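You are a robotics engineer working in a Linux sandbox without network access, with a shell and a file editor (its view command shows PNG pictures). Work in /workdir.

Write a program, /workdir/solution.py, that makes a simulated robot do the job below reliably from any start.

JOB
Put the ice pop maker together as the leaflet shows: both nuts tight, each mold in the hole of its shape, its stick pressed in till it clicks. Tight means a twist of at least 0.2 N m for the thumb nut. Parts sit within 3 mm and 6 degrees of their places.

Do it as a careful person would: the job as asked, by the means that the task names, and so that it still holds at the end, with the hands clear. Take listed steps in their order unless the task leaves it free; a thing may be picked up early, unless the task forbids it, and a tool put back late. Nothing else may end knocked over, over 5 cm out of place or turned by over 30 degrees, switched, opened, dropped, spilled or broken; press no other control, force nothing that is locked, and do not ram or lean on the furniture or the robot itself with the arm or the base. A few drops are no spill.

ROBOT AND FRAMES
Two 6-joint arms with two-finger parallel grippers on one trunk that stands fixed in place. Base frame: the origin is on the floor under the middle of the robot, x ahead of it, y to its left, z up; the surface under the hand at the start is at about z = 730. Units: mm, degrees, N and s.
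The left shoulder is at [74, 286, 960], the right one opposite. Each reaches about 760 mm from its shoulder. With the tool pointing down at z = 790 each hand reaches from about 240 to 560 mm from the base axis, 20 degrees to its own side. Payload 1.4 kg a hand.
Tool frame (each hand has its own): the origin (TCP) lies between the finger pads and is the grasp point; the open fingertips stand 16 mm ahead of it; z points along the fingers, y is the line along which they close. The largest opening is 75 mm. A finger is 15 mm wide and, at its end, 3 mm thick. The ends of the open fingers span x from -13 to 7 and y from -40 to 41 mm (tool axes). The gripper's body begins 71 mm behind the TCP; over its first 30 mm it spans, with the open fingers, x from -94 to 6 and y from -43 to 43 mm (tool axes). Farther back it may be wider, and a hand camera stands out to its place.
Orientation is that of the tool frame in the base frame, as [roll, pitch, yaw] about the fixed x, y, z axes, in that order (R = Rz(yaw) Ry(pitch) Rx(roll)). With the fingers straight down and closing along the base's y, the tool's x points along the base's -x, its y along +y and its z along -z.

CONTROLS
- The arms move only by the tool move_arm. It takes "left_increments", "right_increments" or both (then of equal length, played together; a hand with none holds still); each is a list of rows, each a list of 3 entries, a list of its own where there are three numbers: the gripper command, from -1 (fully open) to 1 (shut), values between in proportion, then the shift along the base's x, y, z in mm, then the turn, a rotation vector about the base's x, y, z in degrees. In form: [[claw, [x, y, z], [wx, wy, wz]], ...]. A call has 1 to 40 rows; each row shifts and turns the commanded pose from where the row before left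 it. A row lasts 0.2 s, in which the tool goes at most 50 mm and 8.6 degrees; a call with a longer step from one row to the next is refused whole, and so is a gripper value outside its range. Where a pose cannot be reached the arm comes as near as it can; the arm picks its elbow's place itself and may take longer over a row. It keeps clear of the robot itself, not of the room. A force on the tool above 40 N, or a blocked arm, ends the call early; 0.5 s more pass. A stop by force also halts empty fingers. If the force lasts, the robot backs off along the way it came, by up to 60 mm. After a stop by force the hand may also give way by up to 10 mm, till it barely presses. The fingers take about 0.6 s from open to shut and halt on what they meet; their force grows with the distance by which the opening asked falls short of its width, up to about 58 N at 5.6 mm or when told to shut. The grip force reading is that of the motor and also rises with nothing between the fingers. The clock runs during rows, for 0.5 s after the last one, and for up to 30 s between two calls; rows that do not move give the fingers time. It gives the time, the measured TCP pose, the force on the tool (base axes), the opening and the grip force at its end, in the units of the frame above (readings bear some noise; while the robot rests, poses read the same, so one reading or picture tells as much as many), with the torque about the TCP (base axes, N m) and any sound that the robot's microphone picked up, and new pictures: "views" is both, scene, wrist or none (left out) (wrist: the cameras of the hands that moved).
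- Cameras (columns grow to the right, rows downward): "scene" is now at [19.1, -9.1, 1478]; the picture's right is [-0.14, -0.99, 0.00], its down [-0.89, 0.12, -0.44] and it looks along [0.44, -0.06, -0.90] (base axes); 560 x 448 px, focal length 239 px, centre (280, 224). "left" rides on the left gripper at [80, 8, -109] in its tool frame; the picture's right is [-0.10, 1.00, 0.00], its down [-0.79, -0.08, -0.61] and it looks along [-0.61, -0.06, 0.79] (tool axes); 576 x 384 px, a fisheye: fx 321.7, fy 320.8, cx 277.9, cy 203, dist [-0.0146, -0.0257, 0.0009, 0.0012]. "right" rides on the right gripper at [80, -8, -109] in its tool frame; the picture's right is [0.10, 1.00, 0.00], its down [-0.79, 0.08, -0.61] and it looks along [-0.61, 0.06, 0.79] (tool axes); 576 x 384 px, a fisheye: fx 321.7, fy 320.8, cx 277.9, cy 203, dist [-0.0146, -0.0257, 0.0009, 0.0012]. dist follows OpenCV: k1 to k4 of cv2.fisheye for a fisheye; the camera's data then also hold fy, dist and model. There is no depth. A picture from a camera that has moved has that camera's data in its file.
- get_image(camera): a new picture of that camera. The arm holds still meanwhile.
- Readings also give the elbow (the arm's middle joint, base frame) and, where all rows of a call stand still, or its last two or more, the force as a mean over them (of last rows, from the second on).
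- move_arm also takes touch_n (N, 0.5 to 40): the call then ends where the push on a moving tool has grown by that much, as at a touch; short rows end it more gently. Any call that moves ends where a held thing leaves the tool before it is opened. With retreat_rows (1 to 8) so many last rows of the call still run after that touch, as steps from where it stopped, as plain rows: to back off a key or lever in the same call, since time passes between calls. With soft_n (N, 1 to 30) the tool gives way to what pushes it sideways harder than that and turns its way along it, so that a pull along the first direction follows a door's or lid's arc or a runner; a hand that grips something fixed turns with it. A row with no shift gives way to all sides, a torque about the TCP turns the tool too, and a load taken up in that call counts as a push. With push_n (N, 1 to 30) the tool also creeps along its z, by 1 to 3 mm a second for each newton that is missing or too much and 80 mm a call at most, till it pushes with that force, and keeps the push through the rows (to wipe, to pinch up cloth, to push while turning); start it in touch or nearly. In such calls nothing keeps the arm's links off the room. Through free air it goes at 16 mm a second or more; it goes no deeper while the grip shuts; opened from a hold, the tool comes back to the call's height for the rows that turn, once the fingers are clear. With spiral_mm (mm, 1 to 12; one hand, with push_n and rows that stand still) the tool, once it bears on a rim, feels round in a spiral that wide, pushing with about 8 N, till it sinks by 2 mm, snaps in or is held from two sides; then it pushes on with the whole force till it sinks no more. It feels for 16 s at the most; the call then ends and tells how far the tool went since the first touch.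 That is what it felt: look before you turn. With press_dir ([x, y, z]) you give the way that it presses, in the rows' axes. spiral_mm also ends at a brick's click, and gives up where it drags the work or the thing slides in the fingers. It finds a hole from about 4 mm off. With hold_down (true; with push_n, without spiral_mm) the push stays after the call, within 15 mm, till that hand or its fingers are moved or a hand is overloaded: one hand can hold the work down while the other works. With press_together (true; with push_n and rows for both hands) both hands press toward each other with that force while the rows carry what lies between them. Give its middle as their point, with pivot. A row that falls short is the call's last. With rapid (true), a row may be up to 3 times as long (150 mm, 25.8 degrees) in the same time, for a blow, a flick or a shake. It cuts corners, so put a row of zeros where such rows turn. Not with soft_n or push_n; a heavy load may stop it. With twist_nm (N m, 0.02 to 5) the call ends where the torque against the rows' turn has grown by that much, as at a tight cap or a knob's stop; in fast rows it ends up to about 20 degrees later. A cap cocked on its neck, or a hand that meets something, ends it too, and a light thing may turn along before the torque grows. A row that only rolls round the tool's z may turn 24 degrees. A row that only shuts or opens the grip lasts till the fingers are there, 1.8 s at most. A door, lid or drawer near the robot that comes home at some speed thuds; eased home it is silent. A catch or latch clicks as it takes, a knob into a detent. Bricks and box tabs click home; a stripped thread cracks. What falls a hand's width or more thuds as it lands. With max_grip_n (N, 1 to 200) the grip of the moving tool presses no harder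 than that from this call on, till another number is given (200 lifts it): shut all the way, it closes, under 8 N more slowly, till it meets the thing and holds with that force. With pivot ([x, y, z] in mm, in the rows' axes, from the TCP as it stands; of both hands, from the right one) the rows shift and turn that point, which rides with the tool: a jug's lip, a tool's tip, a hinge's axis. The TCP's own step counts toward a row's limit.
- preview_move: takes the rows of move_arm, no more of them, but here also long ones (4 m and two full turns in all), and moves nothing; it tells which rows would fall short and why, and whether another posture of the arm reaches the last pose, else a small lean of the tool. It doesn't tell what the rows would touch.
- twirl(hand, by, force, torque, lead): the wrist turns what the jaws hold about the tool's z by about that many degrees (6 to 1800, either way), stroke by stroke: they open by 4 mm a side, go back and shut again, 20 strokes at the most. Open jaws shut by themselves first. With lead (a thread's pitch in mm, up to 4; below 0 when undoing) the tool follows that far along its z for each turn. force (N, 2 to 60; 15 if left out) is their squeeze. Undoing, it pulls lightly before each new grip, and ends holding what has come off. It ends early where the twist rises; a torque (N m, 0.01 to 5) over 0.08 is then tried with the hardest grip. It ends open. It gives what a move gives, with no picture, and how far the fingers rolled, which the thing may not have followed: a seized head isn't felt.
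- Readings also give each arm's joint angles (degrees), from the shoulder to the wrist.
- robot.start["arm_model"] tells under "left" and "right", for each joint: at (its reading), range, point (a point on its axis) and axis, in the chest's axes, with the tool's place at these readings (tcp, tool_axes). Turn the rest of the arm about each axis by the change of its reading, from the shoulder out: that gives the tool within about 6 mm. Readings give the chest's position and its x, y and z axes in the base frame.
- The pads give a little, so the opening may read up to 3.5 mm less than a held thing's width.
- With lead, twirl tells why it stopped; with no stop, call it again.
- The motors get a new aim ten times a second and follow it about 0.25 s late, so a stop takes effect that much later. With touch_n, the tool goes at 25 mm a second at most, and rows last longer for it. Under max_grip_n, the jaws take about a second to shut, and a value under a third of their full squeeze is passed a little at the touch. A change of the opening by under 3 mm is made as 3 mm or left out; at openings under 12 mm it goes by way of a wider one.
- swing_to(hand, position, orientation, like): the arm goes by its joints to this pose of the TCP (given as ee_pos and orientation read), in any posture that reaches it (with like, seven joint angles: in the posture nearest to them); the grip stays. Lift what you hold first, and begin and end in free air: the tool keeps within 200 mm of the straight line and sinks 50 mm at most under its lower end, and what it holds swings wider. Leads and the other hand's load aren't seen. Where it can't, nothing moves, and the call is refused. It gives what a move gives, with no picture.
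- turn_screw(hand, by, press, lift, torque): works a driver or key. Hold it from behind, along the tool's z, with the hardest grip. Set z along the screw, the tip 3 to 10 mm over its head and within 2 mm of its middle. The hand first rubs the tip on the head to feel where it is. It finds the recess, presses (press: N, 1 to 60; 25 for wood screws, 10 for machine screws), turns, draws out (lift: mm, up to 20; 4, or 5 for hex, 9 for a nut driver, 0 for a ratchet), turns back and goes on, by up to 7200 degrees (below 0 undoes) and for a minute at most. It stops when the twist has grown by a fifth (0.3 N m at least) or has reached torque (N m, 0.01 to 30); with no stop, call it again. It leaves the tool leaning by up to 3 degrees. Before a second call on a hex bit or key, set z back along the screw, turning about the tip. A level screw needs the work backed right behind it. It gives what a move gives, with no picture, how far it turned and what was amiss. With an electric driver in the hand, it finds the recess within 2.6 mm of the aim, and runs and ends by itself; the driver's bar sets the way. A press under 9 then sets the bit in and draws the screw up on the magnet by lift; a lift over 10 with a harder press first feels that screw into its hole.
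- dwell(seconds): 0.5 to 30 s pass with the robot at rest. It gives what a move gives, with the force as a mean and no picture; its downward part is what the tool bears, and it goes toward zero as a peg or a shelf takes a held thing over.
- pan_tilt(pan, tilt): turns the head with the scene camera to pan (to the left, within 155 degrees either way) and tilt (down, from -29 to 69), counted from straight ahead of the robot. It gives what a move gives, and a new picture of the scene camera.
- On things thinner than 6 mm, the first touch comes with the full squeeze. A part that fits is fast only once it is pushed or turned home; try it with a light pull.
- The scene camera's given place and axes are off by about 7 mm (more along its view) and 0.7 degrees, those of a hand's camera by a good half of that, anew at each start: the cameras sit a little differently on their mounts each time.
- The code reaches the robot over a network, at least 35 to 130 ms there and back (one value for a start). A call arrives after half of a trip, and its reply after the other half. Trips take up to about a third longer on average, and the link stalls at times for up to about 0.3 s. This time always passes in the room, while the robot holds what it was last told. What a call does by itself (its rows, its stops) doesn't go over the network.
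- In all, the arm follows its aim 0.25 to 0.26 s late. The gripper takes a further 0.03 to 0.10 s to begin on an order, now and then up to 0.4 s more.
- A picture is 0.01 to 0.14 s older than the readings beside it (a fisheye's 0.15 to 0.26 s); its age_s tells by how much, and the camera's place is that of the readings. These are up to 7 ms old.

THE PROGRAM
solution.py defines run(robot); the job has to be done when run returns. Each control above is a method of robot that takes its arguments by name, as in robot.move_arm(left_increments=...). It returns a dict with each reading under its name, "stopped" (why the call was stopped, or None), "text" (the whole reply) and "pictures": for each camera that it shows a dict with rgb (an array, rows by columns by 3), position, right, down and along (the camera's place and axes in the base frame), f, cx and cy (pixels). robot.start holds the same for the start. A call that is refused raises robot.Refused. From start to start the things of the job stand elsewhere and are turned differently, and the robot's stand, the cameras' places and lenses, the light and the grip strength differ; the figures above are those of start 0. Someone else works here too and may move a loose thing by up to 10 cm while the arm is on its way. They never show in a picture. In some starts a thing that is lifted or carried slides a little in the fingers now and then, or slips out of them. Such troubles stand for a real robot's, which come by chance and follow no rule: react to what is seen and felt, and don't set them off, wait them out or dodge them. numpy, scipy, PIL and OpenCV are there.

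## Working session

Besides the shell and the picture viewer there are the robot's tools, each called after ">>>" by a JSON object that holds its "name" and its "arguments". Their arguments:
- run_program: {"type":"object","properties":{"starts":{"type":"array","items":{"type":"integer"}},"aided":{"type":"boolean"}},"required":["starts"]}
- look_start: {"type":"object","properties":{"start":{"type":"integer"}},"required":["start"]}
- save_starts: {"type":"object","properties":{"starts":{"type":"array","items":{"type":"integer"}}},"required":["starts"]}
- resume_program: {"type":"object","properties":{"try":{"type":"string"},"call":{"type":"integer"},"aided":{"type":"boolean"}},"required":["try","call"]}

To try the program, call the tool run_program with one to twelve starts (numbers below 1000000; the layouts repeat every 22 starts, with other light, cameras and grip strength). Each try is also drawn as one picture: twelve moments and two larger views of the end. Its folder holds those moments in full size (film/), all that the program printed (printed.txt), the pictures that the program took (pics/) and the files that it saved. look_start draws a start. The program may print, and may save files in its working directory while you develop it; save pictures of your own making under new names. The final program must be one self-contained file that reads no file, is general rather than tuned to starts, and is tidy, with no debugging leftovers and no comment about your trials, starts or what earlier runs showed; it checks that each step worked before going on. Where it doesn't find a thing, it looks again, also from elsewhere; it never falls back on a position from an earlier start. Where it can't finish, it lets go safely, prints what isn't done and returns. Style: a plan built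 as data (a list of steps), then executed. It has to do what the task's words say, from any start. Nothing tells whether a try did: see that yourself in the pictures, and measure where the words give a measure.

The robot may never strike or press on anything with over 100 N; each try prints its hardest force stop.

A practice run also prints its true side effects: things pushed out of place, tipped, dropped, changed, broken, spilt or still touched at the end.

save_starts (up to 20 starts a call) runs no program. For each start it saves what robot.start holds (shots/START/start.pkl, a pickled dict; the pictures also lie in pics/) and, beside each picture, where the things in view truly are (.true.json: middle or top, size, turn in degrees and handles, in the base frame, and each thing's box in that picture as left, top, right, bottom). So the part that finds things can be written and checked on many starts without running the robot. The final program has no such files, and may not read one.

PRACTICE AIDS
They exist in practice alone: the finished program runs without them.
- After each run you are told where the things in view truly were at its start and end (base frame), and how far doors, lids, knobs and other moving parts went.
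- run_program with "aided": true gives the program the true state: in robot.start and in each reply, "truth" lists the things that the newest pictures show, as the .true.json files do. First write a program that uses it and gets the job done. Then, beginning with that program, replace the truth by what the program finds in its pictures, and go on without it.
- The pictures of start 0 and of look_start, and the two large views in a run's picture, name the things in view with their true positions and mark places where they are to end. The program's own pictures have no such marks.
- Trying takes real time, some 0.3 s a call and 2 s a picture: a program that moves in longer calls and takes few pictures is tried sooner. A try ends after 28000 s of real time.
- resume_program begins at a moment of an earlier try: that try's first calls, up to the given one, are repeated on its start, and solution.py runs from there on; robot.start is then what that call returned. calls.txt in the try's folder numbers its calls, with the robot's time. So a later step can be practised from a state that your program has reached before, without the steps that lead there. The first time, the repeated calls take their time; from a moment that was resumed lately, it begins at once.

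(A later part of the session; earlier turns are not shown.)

```bash
cd /workdir; wc -l src/*.py; ls runs | tail -12
```

```text
   156 src/a_geom.py
   147 src/b_shapes.py
   101 src/b_things.py
   174 src/c_camera.py
   441 src/d_world.py
   184 src/e_find.py
   126 src/f_space.py
   201 src/g_rig.py
   170 src/h_survey.py
   119 src/i_grasps.py
   364 src/j_planner.py
    79 src/k_seats.py
   291 src/l_handling.py
   236 src/m_fitting.py
   178 src/n_job.py
     8 src/o_run.py
  2975 total
030_start11
030_start16
030_start20
030_start7
030_start8
031_start16
032_start0
032_start25
032_start36
032_start38
032_start4
032_start6
```

```bash
cd /workdir; cat src/a_geom.py src/b_shapes.py src/b_things.py
```

```text
"""Assembles the ice pop maker: stands, plate, nuts, molds and sticks, in the leaflet's order.

Every picture refines one estimate of the arms' errors and of the parts' poses, by fitting models
of the parts to their edges. Grasps and paths are chosen against that estimate.
Units are mm, degrees and N; a pose is a 4 x 4 matrix.
"""
import collections
import contextlib
import copy
import functools
import itertools
import math

import cv2
import numpy as np
from scipy.sparse import coo_matrix
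from scipy.sparse.csgraph import dijkstra
from scipy.spatial import ConvexHull, cKDTree
from scipy.spatial.distance import cdist
from scipy.spatial.transform import Rotation

# ------------------------------------------------------------------ poses and arm kinematics

RAD = math.pi / 180
X, Y, Z = np.eye(3)
DOWN = np.diag([-1.0, 1.0, -1.0])
HANDS = ("left", "right")
SIDE = {"left": -1, "right": 1}
OTHER = {"left": "right", "right": "left"}
ARM_FOOT = {hand: np.array([60.0, -300.0 * side, 960.0]) for hand, side in SIDE.items()}
JOINT_RANGE = np.array([[-148, 173], [-55, 118], [2, 173], [-88, 88], [2, 178], [-118, 118]], float)
UPPER_ARM, FOREARM, WRIST = 264.0, np.array([245.0, 0.0, 60.0]), 74.0
WRIST_TO_TCP = np.array([44.0, 0.0, 166.3])
FULL_OPEN = 75.0


def norm(v):
    return np.sqrt(np.einsum("...i,...i", v, v))


def unit(v):
    return v / np.maximum(norm(v), 1e-12)[..., None]


def skew(v):
    return np.array([[0.0, -v[2], v[1]], [v[2], 0.0, -v[0]], [-v[1], v[0], 0.0]])


def turn(rotation_vector):
    return cv2.Rodrigues(np.asarray(rotation_vector, float) * RAD)[0]


def turn_of(R):
    return Rotation.from_matrix(R).as_rotvec(degrees=True)


def rot(axis, degrees):
    """Turns about a unit axis, for one angle or an array of them."""
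    a, K = np.asarray(degrees, float)[..., None, None] * RAD, skew(axis)
    return np.eye(3) + np.sin(a) * K + (1 - np.cos(a)) * (K @ K)


def pose(R=np.eye(3), at=(0, 0, 0)):
    T = np.zeros(np.broadcast_shapes(np.shape(R)[:-2], np.shape(at)[:-1]) + (4, 4))
    T[..., :3, :3], T[..., :3, 3], T[..., 3, 3] = R, at, 1
    return T


def invert(T):
    R = np.swapaxes(T[..., :3, :3], -1, -2)
    return pose(R, -(R @ T[..., :3, 3:])[..., 0])


def apply(T, points):
    """Points (3, or n x 3) as moved by a pose, or by each of an array of poses."""
    points = np.asarray(points, float)
    if points.ndim == 1:
        return T[..., :3, :3] @ points + T[..., :3, 3]
    return points @ np.swapaxes(T[..., :3, :3], -1, -2) + T[..., None, :3, 3]


def shifted(T, by):
    return pose(T[..., :3, :3], T[..., :3, 3] + by)


def twist(change, about=np.zeros(3)):
    """The pose that shifts by change[:3] and turns by change[3:] about a point."""
    R = turn(change[3:])
    return pose(R, change[:3] + about - R @ about)


def carried(change_about, about):
    """The matrix that restates a small shift and turn about one point as one about another."""
    return np.block([[np.eye(3), skew(change_about - about) * RAD], [np.zeros((3, 3)), np.eye(3)]])


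def in_axes(R):
    return np.kron(np.eye(2), R)


def gap(A, B):
    """The shift and the turn that lead from pose A to pose B."""
    return B[:3, 3] - A[:3, 3], turn_of(B[:3, :3] @ A[:3, :3].T)


def between(A, B, mm, degrees):
    """Poses along the straight way from A to B, B included, at most mm and degrees apart."""
    shift, rotation = gap(A, B)
    n = max(1, math.ceil(max(norm(shift) / mm, norm(rotation) / degrees)))
    return [pose(turn(rotation * i / n) @ A[:3, :3], A[:3, 3] + shift * i / n) for i in range(1, n + 1)]


def angle(a, b):
    return math.degrees(math.acos(np.clip(unit(a) @ unit(b), -1, 1)))


def azimuth(v):
    return math.degrees(math.atan2(v[1], v[0]))


def links(hand, q):
    """At joint angles q (... x 6): the tool's pose, a point on each joint's axis, and the axes."""
    side = SIDE[hand]
    swing, lift, elbow, bend, lean, roll = np.moveaxis(q, -1, 0)
    R1 = rot(Z, side * swing)
    R4 = R1 @ rot(Y, lift + elbow + bend - 180)
    tool = R4 @ rot(X, -side * (lean - 90)) @ rot(Z, -side * roll) @ DOWN
    steps = [ARM_FOOT[hand] + 0 * R1[..., 0], 20 * R1[..., 0], UPPER_ARM * (R1 @ rot(Y, lift))[..., 2],
             R1 @ rot(Y, lift + elbow - 90) @ FOREARM, -WRIST * R4[..., 2], 0 * R1[..., 0]]
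    points = np.cumsum(np.stack(steps, -2), -2)
    axes = np.stack([side * R1[..., 2], *[R1[..., 1]] * 3, -side * R4[..., 0], side * tool[..., 2]], -2)
    return pose(tool, points[..., 5, :] + tool @ WRIST_TO_TCP), points, axes


def joints(hand, T):
    """Joint angles for tool poses (... x 4 x 4), and the degrees left to the nearest limit."""
    side, R = SIDE[hand], T[..., :3, :3]
    wrist = T[..., :3, 3] - R @ WRIST_TO_TCP - ARM_FOOT[hand]
    swing = np.arctan2(wrist[..., 1], wrist[..., 0])
    c, s = np.cos(swing)[..., None], np.sin(swing)[..., None]
    M = R @ DOWN
    out, across, up = c * M[..., 0, :] + s * M[..., 1, :], c * M[..., 1, :] - s * M[..., 0, :], M[..., 2, :]
    pitch = np.arctan2(out[..., 2], up[..., 2])
    lean = np.arcsin(np.clip(-across[..., 2], -1, 1))
    roll = np.arctan2(across[..., 0], across[..., 1])
    reach = np.hypot(wrist[..., 0], wrist[..., 1]) + WRIST * np.sin(pitch) - 20
    rise = wrist[..., 2] + WRIST * np.cos(pitch)
    fore = norm(FOREARM)
    cosine = (reach ** 2 + rise ** 2 - UPPER_ARM ** 2 - fore ** 2) / (2 * UPPER_ARM * fore)
    bend = np.arccos(np.clip(cosine, -1, 1))
    lift = np.arctan2(reach, rise) - np.arctan2(fore * np.sin(bend), UPPER_ARM + fore * np.cos(bend))
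    elbow = bend + math.atan2(FOREARM[2], FOREARM[0])
    q = np.stack([side * swing, lift, elbow, (pitch - lift - elbow) % (2 * math.pi) - math.pi,
                  math.pi / 2 - side * lean, -side * roll], -1) / RAD
    room = np.minimum(q - JOINT_RANGE[:, 0], JOINT_RANGE[:, 1] - q).min(-1)
    return q, np.minimum(room, np.where(cosine < 1, bend / RAD - 14, -14 - 100 * (cosine - 1)))
# ------------------------------------------------------------------ shapes


def ring(length, width, radius, z, centre=(0, 0)):
    """A level rectangle with rounded corners, anticlockwise."""
    radius = min(radius, length / 2, width / 2)
    count = 1 if radius == 0 else 8 if radius == length / 2 else 5
    arcs = []
    for k, (sx, sy) in enumerate(((1, 1), (-1, 1), (-1, -1), (1, -1))):
        a = (k + np.linspace(0, 1, count)) * math.pi / 2
        arcs.append(np.c_[sx * (length / 2 - radius) + radius * np.cos(a) + centre[0],
                          sy * (width / 2 - radius) + radius * np.sin(a) + centre[1], np.full(count, z)])
    points = np.vstack(arcs)
    return points[norm(points - np.roll(points, 1, 0)) > 1e-6]


def slab(length, width, low, high, radius=0, centre=(0, 0)):
    return np.vstack([ring(length, width, radius, low, centre), ring(length, width, radius, high, centre)])


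def block(xs, ys, zs):
    return np.array(list(itertools.product(xs, ys, zs)), float)


def strew(a, b, step):
    """Points along the segment from a to b, and the share of a step that each stands for."""
    count = max(1, round(norm(b - a) / step))
    return a + (b - a) * ((np.arange(count) + 0.5) / count)[:, None], norm(b - a) / count / step


def scattered(points, count):
    """The indices of so many points that lie far from each other."""
    chosen, apart = [], np.full(len(points), np.inf)
    for _ in range(count):
        chosen.append(apart.argmax())
        apart = np.minimum(apart, norm(points - points[chosen[-1]]))
    return chosen


class Solid:
    """A convex solid, given by its corners."""

    def __init__(self, corners):
        self.hull = ConvexHull(corners)
        self.corners = corners[self.hull.vertices]
        keep = np.unique(np.round(self.hull.equations / (1, 1, 1, 30), 3), axis=0, return_index=True)[1]
        self.normals, self.offsets = self.hull.equations[keep, :3], self.hull.equations[keep, 3]
        self.low, self.high = self.corners.min(0), self.corners.max(0)
        self.centre = (self.low + self.high) / 2
        self.radius = norm(self.corners - self.centre).max()

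    def distance(self, points):
        return (points @ self.normals.T + self.offsets).max(-1)

    def skin(self, count):
        """Points spread evenly over the faces, and their normals."""
        triangles = self.hull.points[self.hull.simplices]
        sides = triangles[:, 1:] - triangles[:, :1]
        areas = np.cumsum(norm(np.cross(sides[:, 0], sides[:, 1])) / 2)
        face = np.searchsorted(areas, (np.arange(count) + 0.5) / count * areas[-1])
        mix = np.arange(count)[:, None] * (0.754878, 0.569840) % 1
        mix = np.where(mix.sum(1, keepdims=True) > 1, 1 - mix, mix)
        return triangles[face, 0] + (mix[..., None] * sides[face]).sum(1), self.hull.equations[face, :3]

    def creases(self):
        hull = self.hull
        for face, (corners, neighbours) in enumerate(zip(hull.simplices, hull.neighbors)):
            for k, other in enumerate(neighbours):
                n1, n2 = hull.equations[face, :3], hull.equations[other, :3]
                if other > face and n1 @ n2 < 0.9995:
                    yield hull.points[corners[k - 1]], hull.points[corners[k - 2]], n1, n2


class Shape:
    """A union of convex solids. Rims outline pockets; holes go through the first solid."""

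    def __init__(self, colour, solids, rims=(), holes=(), step=3.0, fitted=None):
        self.colour, self.step = colour, step
        self.solids = [Solid(corners) for corners in solids]
        self.corners = np.vstack([solid.corners for solid in self.solids])
        self.low, self.high = self.corners.min(0), self.corners.max(0)
        self.centre = (self.low + self.high) / 2
        self.radius = norm(self.corners - self.centre).max()
        self.holes = [Solid(np.vstack([loop + 50 * Z, loop - 50 * Z])) for loop in holes]
        edges = [(k, *crease) for k, solid in enumerate(self.solids) for crease in solid.creases()]
        loops = [(loop, Z) for loop in (*rims, *holes)]
        loops += [(loop * (1, 1, 0) + self.solids[0].low * Z, -Z) for loop in holes]
        for loop, face in loops:
            edges += [(-1, a, b, face, unit(np.cross(Z, b - a))) for a, b in zip(loop, np.roll(loop, -1, 0))]
        rows = []
        for owner, a, b, n1, n2 in edges:
            points, share = strew(a, b, step)
            rows.append(np.c_[points, np.tile(np.r_[unit(b - a), n1, n2, share, owner], (len(points), 1))])
        rows = np.vstack(rows)
        for k, solid in enumerate(self.solids):
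            rows = rows[(solid.distance(rows[:, :3]) > 0.05) | (rows[:, 13] == k) | (rows[:, 13] < 0)]
        self.outline = np.vstack([self.corners, rows[:, :3]])
        rows = rows[fitted(rows[:, :3])] if fitted else rows
        self.points, self.tangents, self.faces_a, self.faces_b = np.split(rows[:, :12], 4, axis=1)
        self.shares = rows[:, 12]

    @functools.lru_cache(maxsize=None)
    def skin(self, count):
        """Points spread evenly over the outside, their normals, and the area that each stands for."""
        area = sum(solid.hull.area for solid in self.solids) / count / 12
        points, normals = map(np.vstack, zip(*(solid.skin(round(solid.hull.area / area)) for solid in self.solids)))
        outside = (self.distance(points + 0.2 * normals, 1) > 0) & (self.distance(points, 1) < 0.1)
        points, normals = points[outside], normals[outside]
        chosen = scattered(np.c_[points, 3 * normals], count)
        return points[chosen], normals[chosen], area * len(points) / count

    def probes(self):
        """The points of the edges by which nearness to other shapes is judged."""
        return self.outline[scattered(self.outline, 80 if self.radius < 110 else 220)]

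    def depth(self, eye, rays, swell=-0.15):
        """How far unit rays from the eye go before they meet the shape."""
        depth = np.full(len(rays), np.inf)
        for k, solid in enumerate(self.solids):
            to_centre = solid.centre - eye
            i = np.flatnonzero(to_centre @ to_centre - (rays @ to_centre) ** 2 < (solid.radius + swell + 1) ** 2)
            if not len(i):
                continue
            slope = rays[i] @ solid.normals.T
            cut = (swell - solid.normals @ eye - solid.offsets) / np.where(abs(slope) < 1e-9, 1e-9, slope)
            enter = np.where(slope < -1e-9, cut, 0).max(1).clip(0)
            leave = np.where(slope < -1e-9, np.inf, cut).min(1)
            hit = enter < leave
            i, enter, leave = i[hit], enter[hit], leave[hit]
            near, far = eye + rays[i] * enter[:, None], eye + rays[i] * leave[:, None]
            for hole in self.holes if k == 0 else ():
                enter[np.maximum(hole.distance(near), hole.distance(far)) < 0] = np.inf
            depth[i] = np.minimum(depth[i], enter)
        return depth

    def distance(self, points, within):
        """The distance of points from the shape, where that is less than within."""
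        distance = np.full(len(points), float(within))
        for k, solid in enumerate(self.solids):
            i = np.flatnonzero(((points > solid.low - within) & (points < solid.high + within)).all(1))
            if len(i):
                own = solid.distance(points[i])
                for hole in self.holes if k == 0 else ():
                    own = np.maximum(own, -hole.distance(points[i]))
                distance[i] = np.minimum(distance[i], own)
        return distance
# ------------------------------------------------------------------ the things and the robot

TABLE = 730.0
FORMS = {"round": ("red", 40, 40, 20), "square": ("yellow", 36, 36, 8), "flat": ("green", 48, 26, 8)}
HOLES = [(form, side * np.array([x, 43.0, 0])) for form, x in (("round", 66), ("square", 0), ("flat", -66))
         for side in (1, -1)]
STUD_X, SOCKET_FLOOR, SOCKET_TOP, STAND_TOP, STUD_TOP, PLATE_TOP = 118.0, 20.0, 35.0, 71.0, 88.0, 5.0
COLLAR, MOLD_TOP, PLUG, CAP, STICK_TOP, NUT_TOP = 72.2, 89.0, 55.4, 62.4, 108.0, 18.5
BOARD_TOP, RACK_TOP = 8.0, 71.4
RACK_HOLES = [np.array([x, y, RACK_TOP]) for x in (-75, 0, 75) for y in (15, 90)]


def section(form, grown, z, centre=(0, 0)):
    length, width, radius = FORMS[form][1:]
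    return ring(length + 2 * grown, width + 2 * grown, radius + grown, z, centre)


def loft(form, *levels):
    return np.vstack([section(form, grown, z) for grown, z in levels])


def mold_shape(form):
    solids = [loft(form, (-4.6, 0), (0, COLLAR)), loft(form, (0, COLLAR), (0, MOLD_TOP)),
              loft(form, (4, COLLAR), (4, COLLAR + 2.7))]
    return Shape(FORMS[form][0], solids, rims=[section(form, -2.1, MOLD_TOP)])


def stick_shape(form):
    outline = [(7.6, CAP + 4)] + [(2.8 + 7.8 * math.cos(a), 99.9 + 7.8 * math.sin(a))
                                  for a in np.linspace(0, math.pi / 2, 5)]
    handle = np.vstack([block((-x, x), (-5.5, 5.5), (z,)) for x, z in outline])
    plug = loft(form, (-4.7, PLUG), (-3, PLUG + 2.5), (-3, CAP))
    return Shape(FORMS[form][0], [slab(10, 3, 0, PLUG), plug, loft(form, (2, CAP), (2, CAP + 4)), handle])


def plate_shape():
    return Shape("white", [slab(272, 154, 0, PLATE_TOP, 12), slab(47, 11, PLATE_TOP, 22.5)],
                 rims=[ring(6.8, 6.8, 3.4, PLATE_TOP, (x, 0)) for x in (STUD_X, -STUD_X)],
                 holes=[section(form, 0.5, PLATE_TOP, at) for form, at in HOLES], step=4)


def base_shape():
    body = [ring(280 - 2 * inset, 160 - 2 * inset, max(7 - inset, 0.5), z)
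            for inset, low in ((0, 9), (1.2, 4.5), (4.5, 1.2), (9, 0)) for z in (low, 22.5 - low)]
    sockets = [(x, 0) for x in (STUD_X, -STUD_X)]
    return Shape("sky", [np.vstack(body)] + [slab(21, 65, 22.5, SOCKET_TOP, 0, at) for at in sockets],
                 rims=[ring(14, 58, 0, SOCKET_TOP, at) for at in sockets])


def rack_shape():
    solids = [slab(288.5, 269, 0, BOARD_TOP), block((-110, 110), (-20, 125), (RACK_TOP - 4.5, RACK_TOP))]
    solids += [block((102 * end, 110 * end), (-20, 125), (BOARD_TOP, RACK_TOP - 4.5)) for end in (1, -1)]
    solids += [slab(66.8, 22.5, BOARD_TOP, 20.4, 0, (x, -80)) for x in (0, 95)]
    return Shape("wood", solids, rims=[ring(14.6, 14.6, 7.3, RACK_TOP, at) for at in RACK_HOLES], step=5)


SHAPES = {
    "base": base_shape(),
    "plate": plate_shape(),
    "rack": rack_shape(),
    "board": Shape("wood", [slab(288.5, 278.5, 0, BOARD_TOP)]
                   + [slab(10, 120, BOARD_TOP, 20, 0, (x, 65)) for x in (100, -100)], step=5),
    "leaflet": Shape("white", [np.vstack([block((0, 4), (-210, 210), (2,)), block((157, 161), (-210, 210), (260,))])],
                     step=10),
    "platform": Shape("dark", [block((-80, 162), (-432, 432), (794, 859))], step=10,
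                      fitted=lambda points: (points[:, 0] > 161) & (abs(points[:, 1]) < 400)),
    "stand": Shape("white", [slab(12.1, 56, 0, STAND_TOP), slab(5, 5, STAND_TOP, STUD_TOP, 2.5)]),
    "nut": Shape("blue", [slab(25, 25, 0, NUT_TOP, 12.5)]),
    **{form + " mold": mold_shape(form) for form in FORMS},
    **{form + " stick": stick_shape(form) for form in FORMS},
}
FIXTURES = ("leaflet", "platform")
PARTS = [kind for kind in SHAPES if kind not in ("base", "rack", "board", "plate", *FIXTURES)]
SHAPES["assembly"] = Shape("white", [slab(272, 154, 22, 96, 12), slab(184, 130, 96, 158, 12)], step=8)


def finger_shape(side):
    """A finger in the tool's frame, its pad in the plane y = 0."""
    levels = [block(xs, (side * inner, side * outer), (z,)) for z, xs, inner, outer in (
        (15.5, (-4.5, 5.8), 0, 2.6), (12.5, (-8.5, 5.9), 0, 3.3), (-7.6, (-23, 5.1), 0, 7.2),
        (-33, (-53.2, 7), 3.1, 14.8), (-47, (-85, 7.5), 4, 21), (-66, (-94, 8), 4, 23))]
    return Shape("dark", [np.vstack(pair) for pair in zip(levels, levels[1:])], step=1.5)


ARM_BALL, UPPER_BALLS = 44.0, 10
FINGERS = {side: finger_shape(side) for side in (1, -1)}
PALM = Shape("dark", [block((-94, 6), (-44, 44), (-84, -58)), block((-94, -74), (-20, 20), (-106, -84)),
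                      slab(60, 60, -170, -84, 30, (-44, 0))], step=8)
CAMERA = Shape("dark", [block((62, 96), (-25, 25), (-134, -99)), block((-20, 62), (-16, 16), (-128, -108))], step=8)
MAST = Shape("dark", [slab(80, 80, 860, 1500, 40, (-26, 0))], step=50)


def arm_balls(hand, q):
    """The centres of balls that fill an arm, each of radius ARM_BALL."""
    _, points, axes = links(hand, q)
    foot, shoulder, elbow, bend, wrist, _ = np.moveaxis(points, -2, 0)
    along = unit(bend - elbow)
    knuckle = elbow + 58 * np.cross(along, axes[..., 1, :]) + 14 * along
    spans = ((foot - 60 * Z, shoulder, 2), (shoulder, elbow, 8), (elbow, knuckle, 2), (knuckle, bend, 8),
             (bend, wrist, 3), (wrist, wrist + 45 * SIDE[hand] * axes[..., 4, :], 2))
    return np.concatenate([np.linspace(a, b, count, axis=-2) for a, b, count in spans], -2)
```

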